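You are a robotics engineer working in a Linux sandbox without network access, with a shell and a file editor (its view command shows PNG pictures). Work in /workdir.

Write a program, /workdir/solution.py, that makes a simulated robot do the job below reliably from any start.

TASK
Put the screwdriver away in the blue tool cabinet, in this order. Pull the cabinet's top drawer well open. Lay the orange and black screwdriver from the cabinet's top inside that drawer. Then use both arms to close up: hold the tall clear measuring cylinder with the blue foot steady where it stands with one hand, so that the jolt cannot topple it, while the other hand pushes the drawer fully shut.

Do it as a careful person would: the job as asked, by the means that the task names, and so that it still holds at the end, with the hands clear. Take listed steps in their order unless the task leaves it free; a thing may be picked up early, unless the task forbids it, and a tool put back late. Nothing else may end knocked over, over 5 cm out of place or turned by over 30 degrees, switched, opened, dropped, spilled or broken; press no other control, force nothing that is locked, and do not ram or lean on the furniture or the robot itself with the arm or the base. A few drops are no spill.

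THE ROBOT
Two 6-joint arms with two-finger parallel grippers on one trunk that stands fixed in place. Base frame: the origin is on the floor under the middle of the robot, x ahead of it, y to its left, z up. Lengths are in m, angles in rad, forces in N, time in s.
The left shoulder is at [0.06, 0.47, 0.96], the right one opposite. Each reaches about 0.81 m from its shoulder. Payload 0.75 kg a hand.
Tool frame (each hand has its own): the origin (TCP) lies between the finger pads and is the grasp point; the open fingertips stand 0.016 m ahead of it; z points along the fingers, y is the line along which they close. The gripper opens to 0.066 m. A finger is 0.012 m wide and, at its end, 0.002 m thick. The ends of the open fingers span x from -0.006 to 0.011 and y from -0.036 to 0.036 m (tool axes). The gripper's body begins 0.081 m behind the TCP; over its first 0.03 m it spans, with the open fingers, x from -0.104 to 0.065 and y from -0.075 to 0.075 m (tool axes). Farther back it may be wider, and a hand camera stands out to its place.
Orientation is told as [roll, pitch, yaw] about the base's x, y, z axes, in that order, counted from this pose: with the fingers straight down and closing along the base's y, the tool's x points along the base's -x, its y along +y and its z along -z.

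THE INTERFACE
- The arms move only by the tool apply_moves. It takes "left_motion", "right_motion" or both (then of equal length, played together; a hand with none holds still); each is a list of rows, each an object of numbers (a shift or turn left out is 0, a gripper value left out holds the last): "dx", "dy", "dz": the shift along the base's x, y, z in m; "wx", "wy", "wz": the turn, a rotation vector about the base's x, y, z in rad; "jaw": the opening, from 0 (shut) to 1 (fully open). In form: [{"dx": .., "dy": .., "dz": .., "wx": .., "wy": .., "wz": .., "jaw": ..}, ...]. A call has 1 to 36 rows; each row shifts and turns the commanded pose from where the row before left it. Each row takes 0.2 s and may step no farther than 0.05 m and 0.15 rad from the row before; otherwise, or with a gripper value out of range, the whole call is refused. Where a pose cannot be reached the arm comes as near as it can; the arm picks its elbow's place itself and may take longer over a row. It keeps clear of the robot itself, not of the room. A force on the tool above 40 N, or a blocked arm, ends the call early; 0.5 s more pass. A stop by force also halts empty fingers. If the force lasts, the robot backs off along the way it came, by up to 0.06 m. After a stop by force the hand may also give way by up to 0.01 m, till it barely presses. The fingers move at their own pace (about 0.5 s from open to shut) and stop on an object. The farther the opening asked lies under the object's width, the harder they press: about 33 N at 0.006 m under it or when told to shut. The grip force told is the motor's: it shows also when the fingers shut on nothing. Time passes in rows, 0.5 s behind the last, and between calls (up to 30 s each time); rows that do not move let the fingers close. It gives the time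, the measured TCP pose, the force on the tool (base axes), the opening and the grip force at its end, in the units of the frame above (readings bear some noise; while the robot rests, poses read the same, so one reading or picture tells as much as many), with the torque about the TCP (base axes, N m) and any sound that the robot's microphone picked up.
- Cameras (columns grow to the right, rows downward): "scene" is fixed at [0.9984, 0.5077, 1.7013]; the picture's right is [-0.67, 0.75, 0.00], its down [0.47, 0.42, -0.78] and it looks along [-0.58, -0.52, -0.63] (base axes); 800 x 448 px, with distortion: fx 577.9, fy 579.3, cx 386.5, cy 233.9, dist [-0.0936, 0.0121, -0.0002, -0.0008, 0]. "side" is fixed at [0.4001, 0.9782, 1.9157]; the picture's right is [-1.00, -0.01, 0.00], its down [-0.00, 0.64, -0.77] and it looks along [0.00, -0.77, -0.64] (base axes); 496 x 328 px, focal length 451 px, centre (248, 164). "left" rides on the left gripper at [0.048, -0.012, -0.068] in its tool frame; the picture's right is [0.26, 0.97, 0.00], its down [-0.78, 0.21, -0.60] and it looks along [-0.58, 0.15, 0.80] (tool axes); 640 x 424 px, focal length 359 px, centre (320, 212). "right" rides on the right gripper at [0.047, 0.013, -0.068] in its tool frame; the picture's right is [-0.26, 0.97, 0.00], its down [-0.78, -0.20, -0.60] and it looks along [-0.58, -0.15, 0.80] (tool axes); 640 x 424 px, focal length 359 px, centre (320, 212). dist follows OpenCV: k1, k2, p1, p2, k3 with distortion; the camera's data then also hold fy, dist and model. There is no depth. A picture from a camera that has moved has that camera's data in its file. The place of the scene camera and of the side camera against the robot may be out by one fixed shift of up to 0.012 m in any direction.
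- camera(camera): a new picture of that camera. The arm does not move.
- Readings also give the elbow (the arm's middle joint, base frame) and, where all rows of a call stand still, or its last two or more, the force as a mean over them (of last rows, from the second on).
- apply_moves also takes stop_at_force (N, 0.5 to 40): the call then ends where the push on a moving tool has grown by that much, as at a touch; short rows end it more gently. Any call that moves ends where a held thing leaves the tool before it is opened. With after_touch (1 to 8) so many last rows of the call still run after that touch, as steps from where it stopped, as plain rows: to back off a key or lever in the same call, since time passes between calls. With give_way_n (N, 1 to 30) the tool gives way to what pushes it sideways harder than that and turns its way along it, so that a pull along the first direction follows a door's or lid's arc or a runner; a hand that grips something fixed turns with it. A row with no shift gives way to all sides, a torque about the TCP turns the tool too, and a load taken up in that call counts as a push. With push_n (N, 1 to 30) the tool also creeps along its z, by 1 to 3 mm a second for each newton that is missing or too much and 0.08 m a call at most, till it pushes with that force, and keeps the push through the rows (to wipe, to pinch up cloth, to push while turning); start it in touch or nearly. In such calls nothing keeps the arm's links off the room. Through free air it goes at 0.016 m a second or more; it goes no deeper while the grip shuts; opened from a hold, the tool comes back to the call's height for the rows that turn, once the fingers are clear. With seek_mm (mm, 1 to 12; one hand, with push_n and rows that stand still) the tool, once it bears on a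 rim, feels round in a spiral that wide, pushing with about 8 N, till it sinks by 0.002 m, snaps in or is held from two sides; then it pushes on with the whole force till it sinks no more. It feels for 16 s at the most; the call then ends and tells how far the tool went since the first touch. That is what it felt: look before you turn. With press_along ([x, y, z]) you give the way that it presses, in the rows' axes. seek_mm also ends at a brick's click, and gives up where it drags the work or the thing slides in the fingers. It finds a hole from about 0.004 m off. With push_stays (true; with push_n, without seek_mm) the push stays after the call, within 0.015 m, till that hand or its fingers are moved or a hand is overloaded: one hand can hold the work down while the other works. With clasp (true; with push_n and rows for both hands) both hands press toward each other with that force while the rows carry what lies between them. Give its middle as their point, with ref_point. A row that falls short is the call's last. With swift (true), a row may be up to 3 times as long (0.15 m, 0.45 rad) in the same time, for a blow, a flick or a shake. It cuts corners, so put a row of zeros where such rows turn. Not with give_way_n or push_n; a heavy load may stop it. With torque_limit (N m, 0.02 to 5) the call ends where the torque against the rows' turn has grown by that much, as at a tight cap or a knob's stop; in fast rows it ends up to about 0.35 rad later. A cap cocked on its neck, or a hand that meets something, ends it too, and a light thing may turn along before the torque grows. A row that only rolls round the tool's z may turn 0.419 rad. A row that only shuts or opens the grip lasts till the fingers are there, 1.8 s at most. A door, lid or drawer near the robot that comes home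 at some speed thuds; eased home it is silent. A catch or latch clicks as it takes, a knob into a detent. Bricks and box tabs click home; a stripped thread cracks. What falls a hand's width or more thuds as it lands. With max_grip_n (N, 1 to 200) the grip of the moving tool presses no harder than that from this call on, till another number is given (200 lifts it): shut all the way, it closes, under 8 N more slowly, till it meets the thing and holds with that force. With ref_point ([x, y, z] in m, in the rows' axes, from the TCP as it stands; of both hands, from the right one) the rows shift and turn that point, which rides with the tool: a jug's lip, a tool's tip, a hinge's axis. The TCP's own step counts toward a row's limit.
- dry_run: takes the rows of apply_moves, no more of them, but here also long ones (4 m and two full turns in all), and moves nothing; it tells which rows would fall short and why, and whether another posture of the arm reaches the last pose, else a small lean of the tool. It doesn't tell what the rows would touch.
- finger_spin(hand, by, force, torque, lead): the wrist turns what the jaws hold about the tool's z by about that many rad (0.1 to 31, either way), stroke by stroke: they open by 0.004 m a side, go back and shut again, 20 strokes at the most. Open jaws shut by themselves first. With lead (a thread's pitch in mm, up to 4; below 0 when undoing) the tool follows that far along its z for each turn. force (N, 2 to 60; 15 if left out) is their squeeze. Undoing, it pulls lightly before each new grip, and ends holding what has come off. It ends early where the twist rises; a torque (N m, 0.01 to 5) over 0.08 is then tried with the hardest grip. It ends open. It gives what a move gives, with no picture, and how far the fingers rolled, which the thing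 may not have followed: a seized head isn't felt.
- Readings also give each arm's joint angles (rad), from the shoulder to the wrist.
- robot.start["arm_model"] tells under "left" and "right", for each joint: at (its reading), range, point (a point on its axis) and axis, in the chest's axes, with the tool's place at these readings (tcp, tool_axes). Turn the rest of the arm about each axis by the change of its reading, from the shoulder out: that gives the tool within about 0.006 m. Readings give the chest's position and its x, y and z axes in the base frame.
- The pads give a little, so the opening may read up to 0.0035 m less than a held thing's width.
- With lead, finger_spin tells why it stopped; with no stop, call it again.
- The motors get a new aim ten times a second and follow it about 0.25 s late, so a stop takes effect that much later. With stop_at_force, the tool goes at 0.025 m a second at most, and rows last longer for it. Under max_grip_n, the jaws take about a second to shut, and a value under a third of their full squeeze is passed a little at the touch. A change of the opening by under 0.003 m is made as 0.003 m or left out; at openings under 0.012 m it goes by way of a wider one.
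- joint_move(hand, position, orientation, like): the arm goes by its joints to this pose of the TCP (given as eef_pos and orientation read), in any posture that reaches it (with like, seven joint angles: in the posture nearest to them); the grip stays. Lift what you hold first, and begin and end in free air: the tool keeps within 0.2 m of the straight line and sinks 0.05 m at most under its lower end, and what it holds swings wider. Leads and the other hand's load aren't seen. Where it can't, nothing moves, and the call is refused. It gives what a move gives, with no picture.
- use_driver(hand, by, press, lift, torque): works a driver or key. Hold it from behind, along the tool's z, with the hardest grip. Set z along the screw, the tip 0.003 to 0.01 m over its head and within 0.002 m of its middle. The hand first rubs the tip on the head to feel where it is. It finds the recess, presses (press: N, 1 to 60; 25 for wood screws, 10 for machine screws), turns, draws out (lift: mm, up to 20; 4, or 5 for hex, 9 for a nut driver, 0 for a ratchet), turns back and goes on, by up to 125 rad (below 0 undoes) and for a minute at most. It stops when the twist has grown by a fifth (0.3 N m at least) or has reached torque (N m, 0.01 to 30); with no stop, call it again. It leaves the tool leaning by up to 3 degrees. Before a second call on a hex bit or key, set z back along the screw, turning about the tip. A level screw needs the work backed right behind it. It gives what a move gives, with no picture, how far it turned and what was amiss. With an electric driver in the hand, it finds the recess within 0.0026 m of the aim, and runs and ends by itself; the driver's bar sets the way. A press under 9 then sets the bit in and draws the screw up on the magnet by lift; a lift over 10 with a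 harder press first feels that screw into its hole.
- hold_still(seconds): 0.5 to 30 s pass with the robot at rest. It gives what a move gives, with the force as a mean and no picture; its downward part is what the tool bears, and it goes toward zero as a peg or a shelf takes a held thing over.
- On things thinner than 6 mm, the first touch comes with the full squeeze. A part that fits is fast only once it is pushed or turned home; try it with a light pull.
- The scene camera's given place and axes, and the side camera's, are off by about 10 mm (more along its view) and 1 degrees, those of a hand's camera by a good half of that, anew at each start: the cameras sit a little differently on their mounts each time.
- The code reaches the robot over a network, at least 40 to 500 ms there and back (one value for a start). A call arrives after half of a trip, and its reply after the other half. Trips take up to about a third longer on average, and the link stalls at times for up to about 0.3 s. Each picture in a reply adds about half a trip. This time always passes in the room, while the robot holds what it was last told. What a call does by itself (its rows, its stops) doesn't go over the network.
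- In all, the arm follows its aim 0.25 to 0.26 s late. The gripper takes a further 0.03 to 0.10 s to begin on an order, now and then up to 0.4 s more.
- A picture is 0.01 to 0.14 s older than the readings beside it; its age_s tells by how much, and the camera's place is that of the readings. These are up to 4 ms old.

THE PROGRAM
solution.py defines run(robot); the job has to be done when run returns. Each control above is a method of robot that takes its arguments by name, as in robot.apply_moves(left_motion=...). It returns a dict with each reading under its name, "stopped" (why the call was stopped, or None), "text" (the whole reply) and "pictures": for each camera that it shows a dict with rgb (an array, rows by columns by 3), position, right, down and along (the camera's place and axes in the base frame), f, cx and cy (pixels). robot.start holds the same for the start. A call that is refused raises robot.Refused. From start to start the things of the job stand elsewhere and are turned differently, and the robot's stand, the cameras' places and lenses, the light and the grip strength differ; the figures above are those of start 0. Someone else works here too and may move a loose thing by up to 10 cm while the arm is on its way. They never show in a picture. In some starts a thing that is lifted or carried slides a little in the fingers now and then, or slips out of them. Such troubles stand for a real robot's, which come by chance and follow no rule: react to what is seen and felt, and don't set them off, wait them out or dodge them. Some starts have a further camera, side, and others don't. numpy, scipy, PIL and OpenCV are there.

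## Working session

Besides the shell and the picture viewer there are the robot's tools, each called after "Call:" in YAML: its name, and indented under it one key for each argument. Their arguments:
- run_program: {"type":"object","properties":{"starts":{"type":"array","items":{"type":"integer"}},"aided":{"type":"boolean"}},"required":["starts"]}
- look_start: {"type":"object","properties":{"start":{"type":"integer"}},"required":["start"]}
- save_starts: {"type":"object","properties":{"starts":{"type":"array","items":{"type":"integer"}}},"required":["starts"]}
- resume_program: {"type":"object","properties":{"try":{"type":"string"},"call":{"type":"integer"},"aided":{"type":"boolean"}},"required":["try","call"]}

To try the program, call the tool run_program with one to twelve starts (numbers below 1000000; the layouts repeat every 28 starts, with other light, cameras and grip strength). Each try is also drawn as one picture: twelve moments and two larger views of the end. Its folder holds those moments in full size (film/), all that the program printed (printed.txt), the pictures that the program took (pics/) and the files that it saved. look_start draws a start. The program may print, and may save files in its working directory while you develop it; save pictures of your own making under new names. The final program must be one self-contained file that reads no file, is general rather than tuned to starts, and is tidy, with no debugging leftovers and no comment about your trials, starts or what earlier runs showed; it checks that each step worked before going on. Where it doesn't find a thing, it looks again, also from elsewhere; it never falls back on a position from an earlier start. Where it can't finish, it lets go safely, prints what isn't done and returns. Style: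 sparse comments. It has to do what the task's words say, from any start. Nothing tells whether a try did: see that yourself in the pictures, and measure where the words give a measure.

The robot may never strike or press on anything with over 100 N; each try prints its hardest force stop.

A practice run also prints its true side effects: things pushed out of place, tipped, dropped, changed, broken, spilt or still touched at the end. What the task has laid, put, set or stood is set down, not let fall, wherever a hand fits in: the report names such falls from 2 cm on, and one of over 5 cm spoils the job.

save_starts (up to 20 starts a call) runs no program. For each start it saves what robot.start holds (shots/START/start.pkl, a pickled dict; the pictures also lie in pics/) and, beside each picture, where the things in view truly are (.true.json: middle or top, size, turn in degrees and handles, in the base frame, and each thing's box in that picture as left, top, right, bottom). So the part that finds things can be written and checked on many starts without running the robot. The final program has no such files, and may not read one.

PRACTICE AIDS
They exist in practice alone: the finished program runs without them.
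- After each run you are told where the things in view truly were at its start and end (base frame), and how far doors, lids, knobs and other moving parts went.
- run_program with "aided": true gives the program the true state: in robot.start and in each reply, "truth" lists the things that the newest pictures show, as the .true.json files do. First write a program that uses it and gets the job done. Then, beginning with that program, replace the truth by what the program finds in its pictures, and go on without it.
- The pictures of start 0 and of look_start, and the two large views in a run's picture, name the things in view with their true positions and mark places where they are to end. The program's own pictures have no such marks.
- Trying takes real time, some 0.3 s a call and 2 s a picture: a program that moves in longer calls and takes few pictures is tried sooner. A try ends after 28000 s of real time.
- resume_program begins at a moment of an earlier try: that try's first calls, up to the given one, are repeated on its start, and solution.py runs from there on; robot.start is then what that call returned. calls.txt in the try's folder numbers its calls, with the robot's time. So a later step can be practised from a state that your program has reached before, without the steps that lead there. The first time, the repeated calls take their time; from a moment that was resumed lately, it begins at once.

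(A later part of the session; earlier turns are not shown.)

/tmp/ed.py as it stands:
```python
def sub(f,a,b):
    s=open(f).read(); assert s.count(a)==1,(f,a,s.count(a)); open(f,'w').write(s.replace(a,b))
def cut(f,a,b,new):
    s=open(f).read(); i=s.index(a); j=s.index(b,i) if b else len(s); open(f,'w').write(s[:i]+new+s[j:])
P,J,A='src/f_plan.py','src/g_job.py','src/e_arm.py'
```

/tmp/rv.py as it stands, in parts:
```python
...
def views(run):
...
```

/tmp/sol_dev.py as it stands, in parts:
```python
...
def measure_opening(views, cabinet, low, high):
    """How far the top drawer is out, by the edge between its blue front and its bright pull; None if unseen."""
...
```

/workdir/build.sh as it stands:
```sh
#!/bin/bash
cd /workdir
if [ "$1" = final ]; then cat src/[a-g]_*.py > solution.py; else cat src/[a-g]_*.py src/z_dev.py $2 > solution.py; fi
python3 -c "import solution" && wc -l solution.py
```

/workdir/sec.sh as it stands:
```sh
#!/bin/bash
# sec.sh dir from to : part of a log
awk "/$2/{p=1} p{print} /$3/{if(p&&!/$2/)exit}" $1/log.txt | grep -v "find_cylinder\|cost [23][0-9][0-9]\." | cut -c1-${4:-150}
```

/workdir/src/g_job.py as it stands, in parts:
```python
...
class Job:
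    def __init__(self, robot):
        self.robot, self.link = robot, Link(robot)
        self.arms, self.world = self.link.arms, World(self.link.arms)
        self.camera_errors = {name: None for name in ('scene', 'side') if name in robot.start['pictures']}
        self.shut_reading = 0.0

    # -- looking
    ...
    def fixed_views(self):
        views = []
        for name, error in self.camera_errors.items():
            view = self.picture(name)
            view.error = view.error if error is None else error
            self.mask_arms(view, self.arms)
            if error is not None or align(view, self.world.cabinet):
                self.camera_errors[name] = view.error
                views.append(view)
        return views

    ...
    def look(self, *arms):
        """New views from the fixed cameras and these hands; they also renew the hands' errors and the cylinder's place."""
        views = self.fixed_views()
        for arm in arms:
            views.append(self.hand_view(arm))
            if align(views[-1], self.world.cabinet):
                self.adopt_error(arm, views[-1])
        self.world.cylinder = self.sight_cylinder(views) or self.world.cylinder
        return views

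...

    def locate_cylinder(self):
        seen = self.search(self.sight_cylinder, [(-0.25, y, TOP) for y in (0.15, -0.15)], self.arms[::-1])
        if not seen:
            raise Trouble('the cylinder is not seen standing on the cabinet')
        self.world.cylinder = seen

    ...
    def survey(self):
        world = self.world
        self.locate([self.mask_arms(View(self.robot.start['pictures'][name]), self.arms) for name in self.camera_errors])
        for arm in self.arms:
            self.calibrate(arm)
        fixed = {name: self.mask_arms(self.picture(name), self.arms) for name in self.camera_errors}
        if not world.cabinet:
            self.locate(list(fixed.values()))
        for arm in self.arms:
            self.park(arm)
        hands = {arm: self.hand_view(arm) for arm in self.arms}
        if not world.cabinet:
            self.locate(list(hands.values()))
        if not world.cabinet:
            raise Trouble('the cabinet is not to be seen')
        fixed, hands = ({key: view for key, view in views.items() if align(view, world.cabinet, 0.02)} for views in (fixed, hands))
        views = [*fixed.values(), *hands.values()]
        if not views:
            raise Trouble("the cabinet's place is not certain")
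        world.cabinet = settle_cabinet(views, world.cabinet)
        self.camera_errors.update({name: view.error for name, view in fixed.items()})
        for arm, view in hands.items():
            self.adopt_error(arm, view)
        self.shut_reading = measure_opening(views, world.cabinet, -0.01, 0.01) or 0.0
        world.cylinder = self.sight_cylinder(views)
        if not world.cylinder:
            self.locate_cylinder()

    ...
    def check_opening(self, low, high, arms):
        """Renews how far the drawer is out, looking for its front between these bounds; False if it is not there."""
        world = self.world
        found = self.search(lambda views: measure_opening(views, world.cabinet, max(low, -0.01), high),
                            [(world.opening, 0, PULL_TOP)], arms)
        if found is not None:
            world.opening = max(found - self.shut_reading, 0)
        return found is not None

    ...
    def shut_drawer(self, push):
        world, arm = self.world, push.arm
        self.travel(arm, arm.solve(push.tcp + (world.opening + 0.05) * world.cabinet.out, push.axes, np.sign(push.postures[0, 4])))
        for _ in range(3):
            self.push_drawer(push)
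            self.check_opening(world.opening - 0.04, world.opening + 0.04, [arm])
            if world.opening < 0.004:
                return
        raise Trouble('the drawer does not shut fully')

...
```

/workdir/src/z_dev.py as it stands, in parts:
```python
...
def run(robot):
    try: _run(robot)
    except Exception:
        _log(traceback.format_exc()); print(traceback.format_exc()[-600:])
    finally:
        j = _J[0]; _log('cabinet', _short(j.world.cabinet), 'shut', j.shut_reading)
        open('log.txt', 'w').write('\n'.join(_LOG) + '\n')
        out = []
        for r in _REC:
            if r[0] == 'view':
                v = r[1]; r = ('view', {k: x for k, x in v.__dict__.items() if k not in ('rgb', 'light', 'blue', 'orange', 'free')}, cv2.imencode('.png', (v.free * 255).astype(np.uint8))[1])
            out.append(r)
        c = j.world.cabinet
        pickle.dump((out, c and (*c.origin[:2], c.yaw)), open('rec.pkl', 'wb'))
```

View /tmp/m.png

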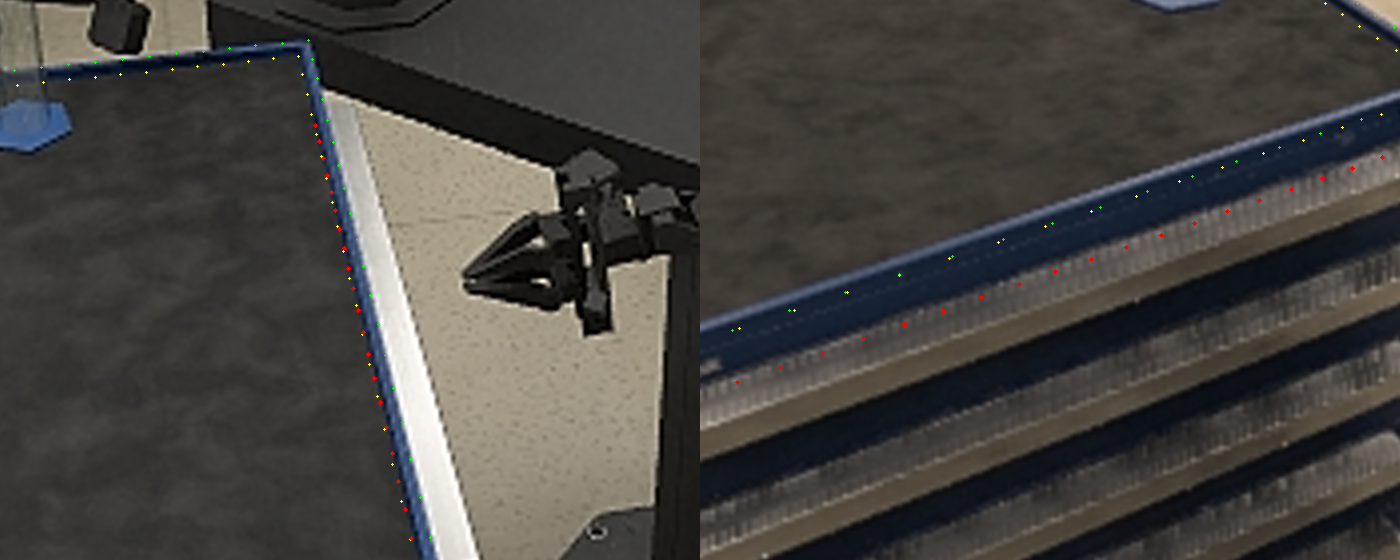

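```bash
cd /workdir; python3 - <<'E'
exec(open('/tmp/ed.py').read())
sub(J,"        self.shut_reading = 0.0\n","        self.shut_fronts = {}\n")
sub(J,"""        views = []
        for name, error in self.camera_errors.items():""","""        views = {}
        for name, error in self.camera_errors.items():""")
sub(J,"""                self.camera_errors[name] = view.error
                views.append(view)
""","""                self.camera_errors[name], views[name] = view.error, view
""")
sub(J,"        views = self.fixed_views()\n","        views = list(self.fixed_views().values())\n")
sub(J,"        self.shut_reading = measure_opening(views, world.cabinet, -0.01, 0.01) or 0.0\n","        self.shut_fronts = self.sight_fronts(fixed)\n")
sub(J,"""    def locate_cylinder(self):""","""    def sight_fronts(self, views):
        \"\"\"Where each of these cameras has the front of the nearly shut drawer; each errs in its own way.\"\"\"
        fronts = {name: measure_opening([view], self.world.cabinet, -0.02, 0.03) for name, view in views.items()}
        return {name: front for name, front in fronts.items() if front is not None}

    def locate_cylinder(self):""")
sub(J,"max(found - self.shut_reading, 0)","max(found, 0)")
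sub(J,"""            self.check_opening(world.opening - 0.04, world.opening + 0.04, [arm])
            if world.opening < 0.004:
                return
""","""            fronts = self.sight_fronts(self.fixed_views())
            if world.opening < 0.025 and all(front < self.shut_fronts.get(name, 0.02) + 0.0035 for name, front in fronts.items()):
                return
""")
sub('src/z_dev.py',"j.shut_reading","j.shut_fronts")
E
cat > /tmp/noside.py <<'E'

_run2 = run
def run(robot):
    robot.start['pictures'].pop('side', None)
    _run2(robot)
E
./build.sh dev /tmp/noside.py; grep -h STOP runs/016_start171/log.txt | cut -c1-200; for d in runs/016_*; do echo $d $(grep -c ">> approach_driver" $d/log.txt) $(grep -c ">> pick_driver" $d/log.txt) $(grep -c ">> lay_driver" $d/log.txt) $(grep -c REFUSED $d/log.txt); done
```

```text
1509 solution.py
 63 t  96.4 apply r n 6 [0.4619, -0.0374, 0.8698] F [-1.3, 0.4, -0.8] w 0.0433 0.0 STOP stopped in row 2 (right hand): the force on the tool passed its limit at 40 N (the readings are from after the
runs/016_start152 2 2 1 4
runs/016_start169 3 2 1 0
runs/016_start170 2 1 1 3
runs/016_start171 1 1 1 0
runs/016_start172 1 1 1 0
runs/016_start173 2 1 1 0
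runs/016_start174 1 1 1 0
runs/016_start175 1 1 1 2
runs/016_start176 2 1 1 0
runs/016_start179 1 1 1 0
```

Call:
run_program:
  starts: [183,184,185,186,187,188,189,190,191,193]

```text
start 183: the program ran to its end; ended at 140 s after 92 calls; force stops 0; side effects: none; picture: runs/017_start183/film.png
truly, at the start (base frame, m): top tool cabinet drawer middle [0.779, -0.001, 0.872], slid to 0.0 (shut 0.0, open 0.375); cross screwdriver middle [0.655, -0.065, 0.975], turned 19.0 degrees; 250 ml measuring cylinder middle [0.659, -0.265, 1.09], turned 28.0 degrees
truly, at the end (base frame, m): top tool cabinet drawer middle [0.779, -0.001, 0.872], slid to -0.0 (shut 0.0, open 0.375); cross screwdriver middle [0.739, -0.15, 0.867], turned 52.0 degrees; 250 ml measuring cylinder middle [0.659, -0.264, 1.09], turned 28.0 degrees
truly, parts that move: top tool cabinet drawer slides from 0 (shut) to 375 (open) mm: 0 at the start, 0 to 307.1 on the way, -0 at the end; second tool cabinet drawer slides from 0 (shut) to 375 (open) mm: 0 at the start, 0 to 0 on the way, 0 at the end; third tool cabinet drawer slides from 0 (shut) to 375 (open) mm: 0 at the start, 0 to 0 on the way, 0 at the end; fourth tool cabinet drawer slides from 0 (shut) to 375 (open) mm: 0 at the start, 0 to 0 on the way, 0 at the end
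Done: the screwdriver lies in the shut top drawer, and the cylinder stands.

start 184: the program ran to its end; ended at 185 s after 112 calls; force stops 4, the hardest at 40 N; side effects: none; picture: runs/017_start184/film.png
truly, at the start (base frame, m): top tool cabinet drawer middle [0.637, 0.07, 0.872], slid to 0.0 (shut 0.0, open 0.375); cross screwdriver middle [0.61, 0.107, 0.975], turned -91.0 degrees; 250 ml measuring cylinder middle [0.572, -0.218, 1.09], turned -112.0 degrees
truly, at the end (base frame, m): top tool cabinet drawer middle [0.637, 0.07, 0.872], slid to -0.0 (shut 0.0, open 0.375); cross screwdriver middle [0.636, -0.068, 0.867], turned -128.0 degrees; 250 ml measuring cylinder middle [0.571, -0.22, 1.09], turned -111.0 degrees
truly, parts that move: top tool cabinet drawer slides from 0 (shut) to 375 (open) mm: 0 at the start, 0 to 313.1 on the way, -0 at the end; second tool cabinet drawer slides from 0 (shut) to 375 (open) mm: 0 at the start, 0 to 0 on the way, 0 at the end; third tool cabinet drawer slides from 0 (shut) to 375 (open) mm: 0 at the start, 0 to 0 on the way, 0 at the end; fourth tool cabinet drawer slides from 0 (shut) to 375 (open) mm: 0 at the start, 0 to 0 on the way, 0 at the end
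Done: the screwdriver lies in the shut top drawer, and the cylinder stands.

start 185: the program ran to its end; ended at 161 s after 123 calls; force stops 1, the hardest at 40 N; side effects: none; picture: runs/017_start185/film.png
truly, at the start (base frame, m): top tool cabinet drawer middle [0.637, -0.001, 0.872], slid to 0.0 (shut 0.0, open 0.375); cross screwdriver middle [0.607, 0.035, 0.975], turned 10.0 degrees; 250 ml measuring cylinder middle [0.701, -0.276, 1.09], turned -53.0 degrees
truly, at the end (base frame, m): top tool cabinet drawer middle [0.637, -0.001, 0.872], slid to -0.0 (shut 0.0, open 0.375); cross screwdriver middle [0.779, 0.03, 0.867], turned 38.0 degrees; 250 ml measuring cylinder middle [0.701, -0.276, 1.09], turned -53.0 degrees
truly, parts that move: top tool cabinet drawer slides from 0 (shut) to 375 (open) mm: 0 at the start, 0 to 311.4 on the way, -0 at the end; second tool cabinet drawer slides from 0 (shut) to 375 (open) mm: 0 at the start, 0 to 0 on the way, 0 at the end; third tool cabinet drawer slides from 0 (shut) to 375 (open) mm: 0 at the start, 0 to 0 on the way, 0 at the end; fourth tool cabinet drawer slides from 0 (shut) to 375 (open) mm: 0 at the start, 0 to 0 on the way, 0 at the end
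Done: the screwdriver lies in the shut top drawer, and the cylinder stands.

start 186: the program ran to its end; ended at 178 s after 128 calls; force stops 0; side effects: none; picture: runs/017_start186/film.png
truly, at the start (base frame, m): top tool cabinet drawer middle [0.637, -0.001, 0.872], slid to 0.0 (shut 0.0, open 0.375); cross screwdriver middle [0.524, -0.033, 0.975], turned 67.0 degrees; 250 ml measuring cylinder middle [0.684, -0.231, 1.09], turned -163.0 degrees
truly, at the end (base frame, m): top tool cabinet drawer middle [0.637, -0.001, 0.872], slid to -0.0 (shut 0.0, open 0.375); cross screwdriver middle [0.556, -0.13, 0.867], turned 84.0 degrees; 250 ml measuring cylinder middle [0.684, -0.23, 1.09], turned -163.0 degrees
truly, parts that move: top tool cabinet drawer slides from 0 (shut) to 375 (open) mm: 0 at the start, 0 to 310.3 on the way, -0 at the end; second tool cabinet drawer slides from 0 (shut) to 375 (open) mm: 0 at the start, 0 to 0 on the way, 0 at the end; third tool cabinet drawer slides from 0 (shut) to 375 (open) mm: 0 at the start, 0 to 0 on the way, 0 at the end; fourth tool cabinet drawer slides from 0 (shut) to 375 (open) mm: 0 at the start, 0 to 0 on the way, 0 at the end
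Done: the screwdriver lies in the shut top drawer, and the cylinder stands.

start 187: the program ran to its end; ended at 173 s after 103 calls; force stops 0; side effects: none; picture: runs/017_start187/film.png
truly, at the start (base frame, m): top tool cabinet drawer middle [0.708, -0.142, 0.872], slid to 0.0 (shut 0.0, open 0.375); cross screwdriver middle [0.613, -0.129, 0.975], turned 43.0 degrees; 250 ml measuring cylinder middle [0.637, -0.366, 1.09], turned -133.0 degrees
truly, at the end (base frame, m): top tool cabinet drawer middle [0.708, -0.142, 0.872], slid to -0.0 (shut 0.0, open 0.375); cross screwdriver middle [0.712, -0.23, 0.867], turned 53.0 degrees; 250 ml measuring cylinder middle [0.637, -0.366, 1.09], turned -133.0 degrees
truly, parts that move: top tool cabinet drawer slides from 0 (shut) to 375 (open) mm: 0 at the start, 0 to 308.4 on the way, -0 at the end; second tool cabinet drawer slides from 0 (shut) to 375 (open) mm: 0 at the start, 0 to 0 on the way, 0 at the end; third tool cabinet drawer slides from 0 (shut) to 375 (open) mm: 0 at the start, 0 to 0 on the way, 0 at the end; fourth tool cabinet drawer slides from 0 (shut) to 375 (open) mm: 0 at the start, 0 to 0 on the way, 0 at the end
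Done: the screwdriver lies in the shut top drawer, and the cylinder stands.

start 188: the program ran to its end; ended at 150 s after 101 calls; force stops 0; side effects: none; picture: runs/017_start188/film.png
truly, at the start (base frame, m): top tool cabinet drawer middle [0.708, -0.142, 0.872], slid to 0.0 (shut 0.0, open 0.375); cross screwdriver middle [0.54, -0.294, 0.975], turned -79.0 degrees; 250 ml measuring cylinder middle [0.677, -0.424, 1.09], turned 37.0 degrees
truly, at the end (base frame, m): top tool cabinet drawer middle [0.708, -0.142, 0.872], slid to -0.0 (shut 0.0, open 0.375); cross screwdriver middle [0.632, -0.274, 0.867], turned 8.0 degrees; 250 ml measuring cylinder middle [0.677, -0.426, 1.09], turned 36.0 degrees
truly, parts that move: top tool cabinet drawer slides from 0 (shut) to 375 (open) mm: 0 at the start, 0 to 307.7 on the way, -0 at the end; second tool cabinet drawer slides from 0 (shut) to 375 (open) mm: 0 at the start, 0 to 0 on the way, 0 at the end; third tool cabinet drawer slides from 0 (shut) to 375 (open) mm: 0 at the start, 0 to 0 on the way, 0 at the end; fourth tool cabinet drawer slides from 0 (shut) to 375 (open) mm: 0 at the start, 0 to 0 on the way, 0 at the end
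Done: the screwdriver lies in the shut top drawer, and the cylinder stands.

start 189: the program ran to its end; ended at 152 s after 107 calls; force stops 0; side effects: none; picture: runs/017_start189/film.png
truly, at the start (base frame, m): top tool cabinet drawer middle [0.708, -0.142, 0.872], slid to 0.0 (shut 0.0, open 0.375); cross screwdriver middle [0.666, -0.173, 0.975], turned 11.0 degrees; 250 ml measuring cylinder middle [0.597, -0.344, 1.09], turned -71.0 degrees
truly, at the end (base frame, m): top tool cabinet drawer middle [0.708, -0.142, 0.872], slid to -0.0 (shut 0.0, open 0.375); cross screwdriver middle [0.733, -0.222, 0.867], turned 33.0 degrees; 250 ml measuring cylinder middle [0.596, -0.345, 1.09], turned -72.0 degrees
truly, parts that move: top tool cabinet drawer slides from 0 (shut) to 375 (open) mm: 0 at the start, 0 to 307.7 on the way, -0 at the end; second tool cabinet drawer slides from 0 (shut) to 375 (open) mm: 0 at the start, 0 to 0 on the way, 0 at the end; third tool cabinet drawer slides from 0 (shut) to 375 (open) mm: 0 at the start, 0 to 0 on the way, 0 at the end; fourth tool cabinet drawer slides from 0 (shut) to 375 (open) mm: 0 at the start, 0 to 0 on the way, 0 at the end
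Done: the screwdriver lies in the shut top drawer, and the cylinder stands.

start 190: the program ran to its end; ended at 170 s after 104 calls; force stops 0; side effects: none; picture: runs/017_start190/film.png
truly, at the start (base frame, m): top tool cabinet drawer middle [0.708, -0.142, 0.872], slid to 0.0 (shut 0.0, open 0.375); cross screwdriver middle [0.606, -0.2, 0.975], turned 93.0 degrees; 250 ml measuring cylinder middle [0.565, -0.37, 1.09], turned 131.0 degrees
truly, at the end (base frame, m): top tool cabinet drawer middle [0.708, -0.142, 0.872], slid to -0.0 (shut 0.0, open 0.375); cross screwdriver middle [0.619, -0.274, 0.867], turned 88.0 degrees; 250 ml measuring cylinder middle [0.565, -0.37, 1.09], turned 131.0 degrees
truly, parts that move: top tool cabinet drawer slides from 0 (shut) to 375 (open) mm: 0 at the start, 0 to 308 on the way, -0 at the end; second tool cabinet drawer slides from 0 (shut) to 375 (open) mm: 0 at the start, 0 to 0 on the way, 0 at the end; third tool cabinet drawer slides from 0 (shut) to 375 (open) mm: 0 at the start, 0 to 0 on the way, 0 at the end; fourth tool cabinet drawer slides from 0 (shut) to 375 (open) mm: 0 at the start, 0 to 0 on the way, 0 at the end
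Done: the screwdriver lies in the shut top drawer, and the cylinder stands.

start 191: the program ran to its end; ended at 139 s after 101 calls; force stops 0; side effects: none; picture: runs/017_start191/film.png
truly, at the start (base frame, m): top tool cabinet drawer middle [0.708, -0.142, 0.872], slid to 0.0 (shut 0.0, open 0.375); cross screwdriver middle [0.576, -0.247, 0.975], turned -90.0 degrees; 250 ml measuring cylinder middle [0.731, -0.362, 1.09], turned -115.0 degrees
truly, at the end (base frame, m): top tool cabinet drawer middle [0.708, -0.142, 0.872], slid to -0.0 (shut 0.0, open 0.375); cross screwdriver middle [0.619, -0.279, 0.867], turned -94.0 degrees; 250 ml measuring cylinder middle [0.73, -0.362, 1.09], turned -115.0 degrees
truly, parts that move: top tool cabinet drawer slides from 0 (shut) to 375 (open) mm: 0 at the start, 0 to 306 on the way, -0 at the end; second tool cabinet drawer slides from 0 (shut) to 375 (open) mm: 0 at the start, 0 to 0 on the way, 0 at the end; third tool cabinet drawer slides from 0 (shut) to 375 (open) mm: 0 at the start, 0 to 0 on the way, 0 at the end; fourth tool cabinet drawer slides from 0 (shut) to 375 (open) mm: 0 at the start, 0 to 0 on the way, 0 at the end
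Done: the screwdriver lies in the shut top drawer, and the cylinder stands.

start 193: the program ran to its end; ended at 161 s after 111 calls; force stops 0; side effects: none; picture: runs/017_start193/film.png
truly, at the start (base frame, m): top tool cabinet drawer middle [0.708, -0.072, 0.872], slid to 0.0 (shut 0.0, open 0.375); cross screwdriver middle [0.553, -0.1, 0.975], turned 45.0 degrees; 250 ml measuring cylinder middle [0.617, -0.184, 1.09], turned 114.0 degrees
truly, at the end (base frame, m): top tool cabinet drawer middle [0.708, -0.072, 0.872], slid to -0.0 (shut 0.0, open 0.375); cross screwdriver middle [0.661, -0.206, 0.867], turned 57.0 degrees; 250 ml measuring cylinder middle [0.616, -0.184, 1.09], turned 114.0 degrees
truly, parts that move: top tool cabinet drawer slides from 0 (shut) to 375 (open) mm: 0 at the start, 0 to 308.8 on the way, -0 at the end; second tool cabinet drawer slides from 0 (shut) to 375 (open) mm: 0 at the start, 0 to 0 on the way, 0 at the end; third tool cabinet drawer slides from 0 (shut) to 375 (open) mm: 0 at the start, 0 to 0 on the way, 0 at the end; fourth tool cabinet drawer slides from 0 (shut) to 375 (open) mm: 0 at the start, 0 to 0 on the way, 0 at the end
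Done: the screwdriver lies in the shut top drawer, and the cylinder stands.
```

```bash
cd /workdir; for d in runs/017_*; do echo $d $(grep -c ">> approach_driver" $d/log.txt) $(grep -c ">> pick_driver" $d/log.txt) $(grep -c ">> lay_driver" $d/log.txt) $(grep -c REFUSED $d/log.txt); done; ./sec.sh runs/017_start184 '>> pick_driver' '<< lay_driver' 135; echo; ./sec.sh runs/017_start185 '>> pick_driver' '<< lay_driver' 135 | grep -B3 -A3 STOP; echo;  ./sec.sh runs/016_start171 '>> lay_driver' '<< lay_driver' 135 | grep -B3 -A3 STOP
```

```text
runs/017_start183 1 1 1 0
runs/017_start184 1 1 1 0
runs/017_start185 2 1 1 5
runs/017_start186 2 1 1 5
runs/017_start187 1 1 1 0
runs/017_start188 1 1 1 0
runs/017_start189 1 1 1 0
runs/017_start190 1 1 1 0
runs/017_start191 1 1 1 0
runs/017_start193 1 1 1 1
>> pick_driver
 51 t  79.2 apply l n 7 [0.6087, 0.15, 0.9794] F [-16.5, 10.1, -0.2] w 0.066 0.2 
        miss [1.4 0.8 4.5] deg 0.5 touch q [-0.47  0.73  0.8  -0.2   1.14 -1.91]
 52 t  80.9 apply l n 4 [0.61, 0.1496, 0.9794] F [-2.5, 1.4, 10.2] w 0.0657 0.6 
        sink from 12.9 to 12.5
 53 t  83.7 apply l n 7 [0.6096, 0.1499, 0.9748] F [-3.3, 1.6, 7.7] w 0.0327 32.9 
 54 t  85.1 apply l n 5 [0.6007, 0.1525, 0.9827] F [-13.5, 6.3, -1.3] w 0.0327 32.9 STOP stopped in row 3 (left hand): the force on the
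 55 t  86.5 apply l n 4 [0.5953, 0.1537, 0.9904] F [-24.7, 11.7, -5.5] w 0.0327 32.3 STOP stopped in row 3 (left hand): the force on th
 56 t  88.0 apply l n 4 [0.5904, 0.1567, 0.9976] F [-23.3, 11.8, -7.4] w 0.0317 29.1 STOP stopped in row 3 (left hand): the force on th
 57 t  89.4 apply l n 4 [0.584, 0.162, 1.0069] F [-22.8, 11.5, -7.9] w 0.0317 29.0 STOP stopped in row 3 (left hand): the force on the 
 58 t  91.1 apply l n 4 [0.5617, 0.1721, 1.0135] F [15.9, -8.6, 6.1] w 0.032 29.9 
        carry miss [ 1.9 -1.6  3.3] dq [ 0.003  0.003 -0.01  -0.014 -0.001  0.012] q [-0.46  0.48  1.12 -0.25  1.07 -1.87]
<< pick_driver True
>> lay_driver
 59 t  93.3 apply l n 5 [0.5358, 0.1765, 1.0266] F [2.5, -2.1, -8.0] w 0.0317 29.6 
        carry miss [ -0.    0.2 -12. ] dq [-0.005  0.015  0.007  0.016 -0.001 -0.005] q [-0.46  0.46  1.11 -0.28  1.22 -1.69]
 60 t  95.9 apply l n 9 [0.4493, 0.1808, 1.0242] F [20.2, -10.0, 2.7] w 0.0317 29.1 
        carry miss [-1.9 -0.7 -1.2] dq [-0.002 -0.006  0.014 -0.004 -0.008  0.003] q [-0.48  0.44  1.13 -0.39  1.58 -1.35]
 61 t  97.6 apply l n 4 [0.4497, 0.2028, 1.007] F [-3.5, 1.2, 1.5] w 0.0317 29.8 
        carry miss [ 1.   2.1 -1. ] dq [ 0.001  0.001 -0.001  0.01   0.002 -0.002] q [-0.46  0.46  1.13 -0.33  1.64 -1.33]
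 62 t  99.5 apply l n 5 [0.4493, 0.2012, 0.9411] F [4.9, -2.2, 5.8] w 0.0317 29.5 
        carry miss [ 2.8 -0.3  0.6] dq [ 0.005  0.003 -0.005 -0.009 -0.004  0.004] q [-0.46  0.5   1.3  -0.35  1.45 -1.23]
 63 t 101.4 apply l n 5 [0.4431, 0.1962, 0.8767] F [3.3, -3.8, 7.4] w 0.031 26.5 
        carry miss [-2.2 -6.   4.1] dq [-0.011 -0.005 -0.004 -0.008  0.001 -0.004] q [-0.48  0.56  1.41 -0.36  1.29 -1.16]
 64 t 103.1 apply l n 4 [0.4399, 0.1959, 0.8629] F [-14.1, 3.3, 13.1] w 0.0304 31.1 
        sink from 25.1 to 12.6
 65 t 105.6 apply l n 6 [0.4398, 0.2, 0.8574] F [-8.9, 2.6, 11.2] w 0.0541 0.0 
 66 t 108.1 apply l n 7 [0.4506, 0.2136, 0.9027] F [-2.2, 0.7, -9.5] w 0.0545 0.1 
        miss [ 2.8  6.5 -2. ] deg 1.1  q [-0.44  0.56  1.33 -0.34  1.43 -1.2 ]
 67 t 110.2 apply l n 6 [0.4533, 0.2113, 1.0089] F [-2.5, 0.4, -9.3] w 0.0545 0.0 
        miss [ 0.1 -0.3  1.5] deg 0.7  q [-0.44  0.49  1.08 -0.35  1.71 -1.34]
<< lay_driver True

 57 t  72.5 apply l n 4 [0.5865, 0.0212, 0.9876] F [-21.2, 22.1, 1.8] w 0.0659 0.1 
        sink from 14.0 to 13.2
 58 t  75.0 apply l n 7 [0.5862, 0.0205, 0.9804] F [-19.8, 19.5, -0.5] w 0.033 32.2 
 59 t  76.3 apply l n 6 [0.5755, 0.0296, 0.9908] F [-24.1, 22.8, -8.9] w 0.033 32.2 STOP stopped in row 4 (left hand): the force on the
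 60 t  78.0 apply l n 5 [0.5394, 0.0671, 0.9983] F [21.7, -20.8, 3.3] w 0.033 32.6 
        carry miss [  2.9  -0.5 -18.5] dq [-0.001  0.032  0.     0.019 -0.006 -0.018] q [-0.76  0.55  1.14  0.29  0.82  1.91]
<< pick_driver True

        carry miss [-0.4  0.3 -0.1] dq [ 0.001 -0.001  0.003  0.005 -0.004 -0.003] q [0.7  0.6  1.44 0.65 0.64 2.23]
 62 t  95.6 apply r n 4 [0.4631, -0.0381, 0.876] F [-17.7, -16.3, 12.7] w 0.0334 32.1 
        sink from 20.9 to 18.3
 63 t  96.4 apply r n 6 [0.4619, -0.0374, 0.8698] F [-1.3, 0.4, -0.8] w 0.0433 0.0 STOP stopped in row 2 (right hand): the force on the
 64 t  98.4 apply r n 6 [0.4562, -0.0515, 0.9089] F [11.1, 10.8, -5.3] w 0.0433 0.0 
        miss [-1.5 -3.5 -6.1] deg 1.0  q [0.69 0.53 1.45 0.58 0.72 2.3 ]
 65 t 100.2 apply r n 6 [0.4579, -0.0503, 1.015] F [-1.0, -0.5, -9.1] w 0.0433 0.1 
```

```bash
cd /workdir; awk '/>> approach_driver/{p=1} p{print} /<< lay_driver/{exit}' runs/016_start169/log.txt | grep -v "find_cylinder\|cost [23][0-9][0-9]\.\|error" | cut -c1-130
```

```text
>> approach_driver
 40 t  62.9 apply r n 3 [0.3681, -0.3337, 1.2698] F [3.4, 0.9, 1.8] w 0.066 0.0 
 41 t  64.5 joint r n 0 [0.4739, -0.2575, 1.0853] F [-20.6, -8.6, -11.8] w 0.066 0.1 
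 42 t  65.5 apply r n 1 [0.4757, -0.2605, 1.0804] F [-6.8, -1.8, -0.9] w 0.066 0.0 
        miss [ 1.3 -1.1 -0.6] deg 0.6  q [ 0.4   0.43  0.9   0.17  1.84 -0.45]
    find_driver [ 0.463 -0.251] yaw 49.6 z 0.96 m 1.95
 46 t  69.4 apply r n 7 [0.4637, -0.2425, 1.0174] F [19.4, 10.5, 4.0] w 0.066 0.0 
        miss [-1.1  0.3 -1.3] deg 0.2  q [ 0.48  0.34  1.25  0.07  1.52 -0.36]
    find_driver [ 0.464 -0.25 ] yaw 48.4 z 0.96 m 1.85
 50 t  72.2 apply r n 2 [0.4672, -0.2398, 1.0215] F [-16.3, -9.1, -6.9] w 0.066 0.1 
        miss [-0.2  1.   3.6] deg 0.7  q [ 0.49  0.37  1.2   0.06  1.56 -0.33]
<< approach_driver right cost 0.0 [ 0.005 -0.003  0.017  0.     0.004  0.036] tcp [ 0.467 -0.246  0.978]
    plan_lay right cost 0.1 [0.067 0.172 1.135 0.016] tcp [ 0.424 -0.102  0.87 ]
>> pick_driver
 51 t  74.7 apply r n 8 [0.4676, -0.2409, 0.9771] F [5.9, 4.3, 14.6] w 0.0656 0.0 
        miss [ 1.  -0.2 -0.4] deg 0.5 touch q [ 0.49  0.39  1.3   0.05  1.44 -0.33]
 52 t  76.2 apply r n 4 [0.4677, -0.2407, 0.9771] F [-18.2, -9.6, 2.7] w 0.0656 0.0 
        sink from 3.9 to 4.0
 53 t  97.8 apply r n 7 [0.4594, -0.2306, 0.9774] F [-12.6, 0.3, 11.9] w 0.0382 33.1 
 54 t  99.2 apply r n 3 [0.4614, -0.2321, 0.9777] F [-14.4, -0.2, 8.6] w 0.0435 0.1 
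 55 t 100.4 apply r n 2 [0.4619, -0.2322, 0.9781] F [-23.3, -5.6, -6.5] w 0.0449 2.4 
        miss [ 0.9  0.  -4.2] deg 0.9  q [ 0.51  0.41  1.27  0.06  1.48 -0.33]
 56 t 111.6 apply r n 4 [0.4603, -0.2301, 0.9778] F [-18.7, -0.6, -0.4] w 0.0384 32.8 
 57 t 113.2 apply r n 3 [0.462, -0.2328, 0.978] F [-15.8, -3.0, -2.2] w 0.0457 4.8 
 58 t 114.3 apply r n 2 [0.4619, -0.2328, 0.9791] F [-21.8, -5.4, -10.5] w 0.0456 3.3 
        miss [ 0.3 -0.3 -2.5] deg 0.2  q [ 0.5   0.42  1.26  0.07  1.5  -0.33]
 59 t 125.5 apply r n 4 [0.4598, -0.2306, 0.979] F [-17.5, -1.0, -4.0] w 0.0389 32.9 
 60 t 127.2 apply r n 3 [0.4617, -0.2331, 0.9793] F [-19.4, -4.0, -8.5] w 0.0459 3.1 
 61 t 128.4 apply r n 2 [0.4618, -0.2335, 0.9828] F [-19.3, -4.3, -9.9] w 0.0457 3.1 
        miss [ 0.1 -0.2 -0.4] deg 0.4  q [ 0.5   0.42  1.24  0.06  1.53 -0.33]
 62 t 139.6 apply r n 4 [0.4596, -0.2314, 0.983] F [-15.7, -0.3, -6.0] w 0.0393 32.8 
 63 t 141.8 apply r n 6 [0.467, -0.2397, 0.9839] F [4.4, 1.4, 1.9] w 0.066 0.1 
 64 t 144.2 apply r n 7 [0.4688, -0.2403, 1.0317] F [-18.5, -10.0, -8.5] w 0.066 0.0 
        miss [ 0.7 -1.  -2.3] deg 0.2  q [ 0.49  0.43  1.06  0.05  1.7  -0.33]
 65 t 145.4 apply r n 2 [0.4693, -0.24, 1.0524] F [-18.4, -9.7, -9.9] w 0.066 0.2 
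        miss [0.4 0.6 1. ] deg 0.1  q [ 0.49  0.44  0.97  0.05  1.78 -0.33]
<< pick_driver False
    find_driver [ 0.454 -0.25 ] yaw 48.7 z 0.96 m 1.80
    plan_lay right cost 0.1 [ 0.066  0.176  1.073 -0.027] tcp [ 0.416 -0.115  0.872]
>> approach_driver
 69 t 150.0 apply r n 3 [0.4697, -0.2399, 1.0529] F [-15.2, -7.9, -7.0] w 0.066 0.1 
 70 t 151.2 joint r n 0 [0.447, -0.2332, 1.0773] F [2.5, 1.6, -6.0] w 0.066 0.2 
 71 t 152.1 apply r n 1 [0.4477, -0.2331, 1.0788] F [12.5, 8.1, 3.0] w 0.066 0.0 
        miss [-0.   0.3  1.2] deg 0.3  q [ 0.6   0.4   0.95 -0.12  1.84 -0.25]
    find_driver [ 0.457 -0.247] yaw 48.4 z 0.96 m 1.99
 75 t 156.2 apply r n 7 [0.4489, -0.2411, 1.0177] F [17.9, 12.4, 4.3] w 0.066 0.2 
        miss [-1.  -0.  -1.9] deg 0.7  q [ 0.57  0.35  1.23 -0.09  1.6  -0.23]
    find_driver [ 0.456 -0.246] yaw 48.1 z 0.96 m 1.93
 79 t 160.2 apply r n 7 [0.4499, -0.2396, 1.1022] F [-17.6, -11.7, -11.3] w 0.066 0.1 
        miss [ 1.3 -1.1  5.3] deg 1.3  q [ 0.58  0.39  0.88 -0.11  1.89 -0.28]
<< approach_driver None
    find_driver [ 0.455 -0.248] yaw 48.1 z 0.96 m 1.98
    plan_lay right cost 0.2 [0.069 0.169 1.228 0.025] tcp [ 0.423 -0.099  0.873]
>> approach_driver
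 83 t 164.9 apply r n 3 [0.4502, -0.2391, 1.1026] F [-12.4, -9.0, -9.1] w 0.066 0.0 
 84 t 166.5 joint r n 0 [0.4816, -0.264, 1.0838] F [-22.7, -6.1, -11.4] w 0.066 0.2 
 85 t 167.4 apply r n 1 [0.4797, -0.2654, 1.0815] F [2.0, 1.3, 3.6] w 0.066 0.0 
        miss [-0.2 -0.9  0.8] deg 0.4  q [ 0.31  0.48  0.84  0.35  1.91 -0.39]
    find_driver [ 0.454 -0.249] yaw 48.1 z 0.96 m 1.81
 89 t 171.6 apply r n 7 [0.4679, -0.2517, 1.0219] F [22.6, 7.3, 3.8] w 0.066 0.1 
        miss [ 0.5 -1.1 -1.5] deg 0.8  q [ 0.35  0.43  1.14  0.33  1.68 -0.44]
    find_driver [ 0.457 -0.246] yaw 48.7 z 0.96 m 1.88
 93 t 174.3 apply r n 1 [0.4708, -0.2439, 1.0288] F [-17.7, -6.7, -5.0] w 0.066 0.1 
        miss [0.6 5.3 4.8] deg 1.2  q [ 0.36  0.43  1.12  0.35  1.67 -0.44]
 94 t 175.3 apply r n 1 [0.471, -0.2493, 1.0279] F [-8.6, -2.6, -2.1] w 0.066 0.1 
        miss [ 0.9 -0.5 -1. ] deg 0.5  q [ 0.35  0.43  1.11  0.34  1.68 -0.43]
<< approach_driver right cost 0.5 [ 0.005 -0.054  0.315  0.     0.006  0.035] tcp [ 0.461 -0.244  0.98 ]
    plan_lay right cost 0.2 [0.071 0.171 1.238 0.025] tcp [ 0.421 -0.099  0.873]
>> pick_driver
 95 t 177.8 apply r n 8 [0.4612, -0.2403, 0.9896] F [19.1, 3.9, 7.0] w 0.066 0.0 
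        miss [-1.4 -1.1  3.4] deg 0.3 touch q [ 0.37  0.42  1.27  0.35  1.55 -0.46]
 96 t 179.3 apply r n 4 [0.4615, -0.2405, 0.9892] F [-11.4, -5.2, 12.2] w 0.0655 0.0 
        sink from 12.5 to 12.2
 97 t 182.0 apply r n 7 [0.4637, -0.2427, 0.9845] F [-3.1, -4.1, 10.3] w 0.033 32.2 
 98 t 183.6 apply r n 4 [0.4608, -0.2408, 1.0157] F [3.5, -0.1, -8.9] w 0.033 32.9 
        carry miss [-2.7  2.1 -3.9] dq [ 0.007  0.005  0.006 -0.001  0.003  0.003] q [ 0.37  0.42  1.17  0.35  1.66 -0.43]
<< pick_driver True
>> lay_driver
 99 t 185.7 apply r n 5 [0.4469, -0.2093, 1.0427] F [3.3, 0.9, -6.6] w 0.033 32.9 
        carry miss [ 0.5  0.  -0.8] dq [ 0.001  0.001  0.    -0.003 -0.002  0.003] q [ 0.48  0.37  1.14  0.27  1.63 -0.42]
100 t 187.9 apply r n 7 [0.4334, -0.1502, 1.039] F [-15.2, -13.0, -6.8] w 0.033 32.3 
        carry miss [-0.4  0.6  2.3] dq [-0.002  0.001 -0.009  0.008  0.008 -0.019] q [ 0.7   0.4   1.09  0.03  1.55 -0.44]
101 t 189.7 apply r n 5 [0.39, -0.1204, 1.0199] F [2.1, 0.1, 4.7] w 0.033 32.4 
        carry miss [-3.8 -0.1 -2.3] dq [ 0.004 -0.001  0.009  0.004  0.005  0.015] q [ 0.78  0.41  1.14  0.09  1.56 -0.42]
102 t 191.4 apply r n 5 [0.4225, -0.0939, 0.9567] F [-15.5, -14.6, -3.2] w 0.033 32.4 
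        carry miss [2.2 1.  3.3] dq [ 0.001 -0.004 -0.004 -0.006 -0.008 -0.007] q [ 0.78  0.56  1.09  0.08  1.42 -0.44]
103 t 193.3 apply r n 5 [0.4187, -0.0943, 0.8835] F [0.5, 0.4, 5.5] w 0.033 32.7 
        carry miss [-1.9  0.9 -2. ] dq [ 0.001  0.     0.006  0.008 -0.005 -0.005] q [ 0.78  0.62  1.25  0.09  1.23 -0.45]
104 t 194.9 apply r n 4 [0.4183, -0.0954, 0.8773] F [-5.9, -6.6, 13.6] w 0.0326 31.6 
        sink from 19.0 to 12.7
105 t 196.8 apply r n 6 [0.4159, -0.0943, 0.8712] F [1.1, 2.4, 12.4] w 0.0544 0.0 
106 t 199.0 apply r n 7 [0.418, -0.0951, 0.9226] F [1.6, 1.9, -8.4] w 0.0551 0.0 
        miss [1.7 0.1 2.1] deg 0.5  q [ 0.78  0.6   1.14  0.09  1.38 -0.43]
107 t 200.8 apply r n 5 [0.4172, -0.0963, 1.0181] F [-18.1, -17.2, -8.4] w 0.0551 0.1 
        miss [-0.1 -2.  -0.8] deg 0.1  q [ 0.77  0.58  0.85  0.09  1.68 -0.41]
<< lay_driver True
```

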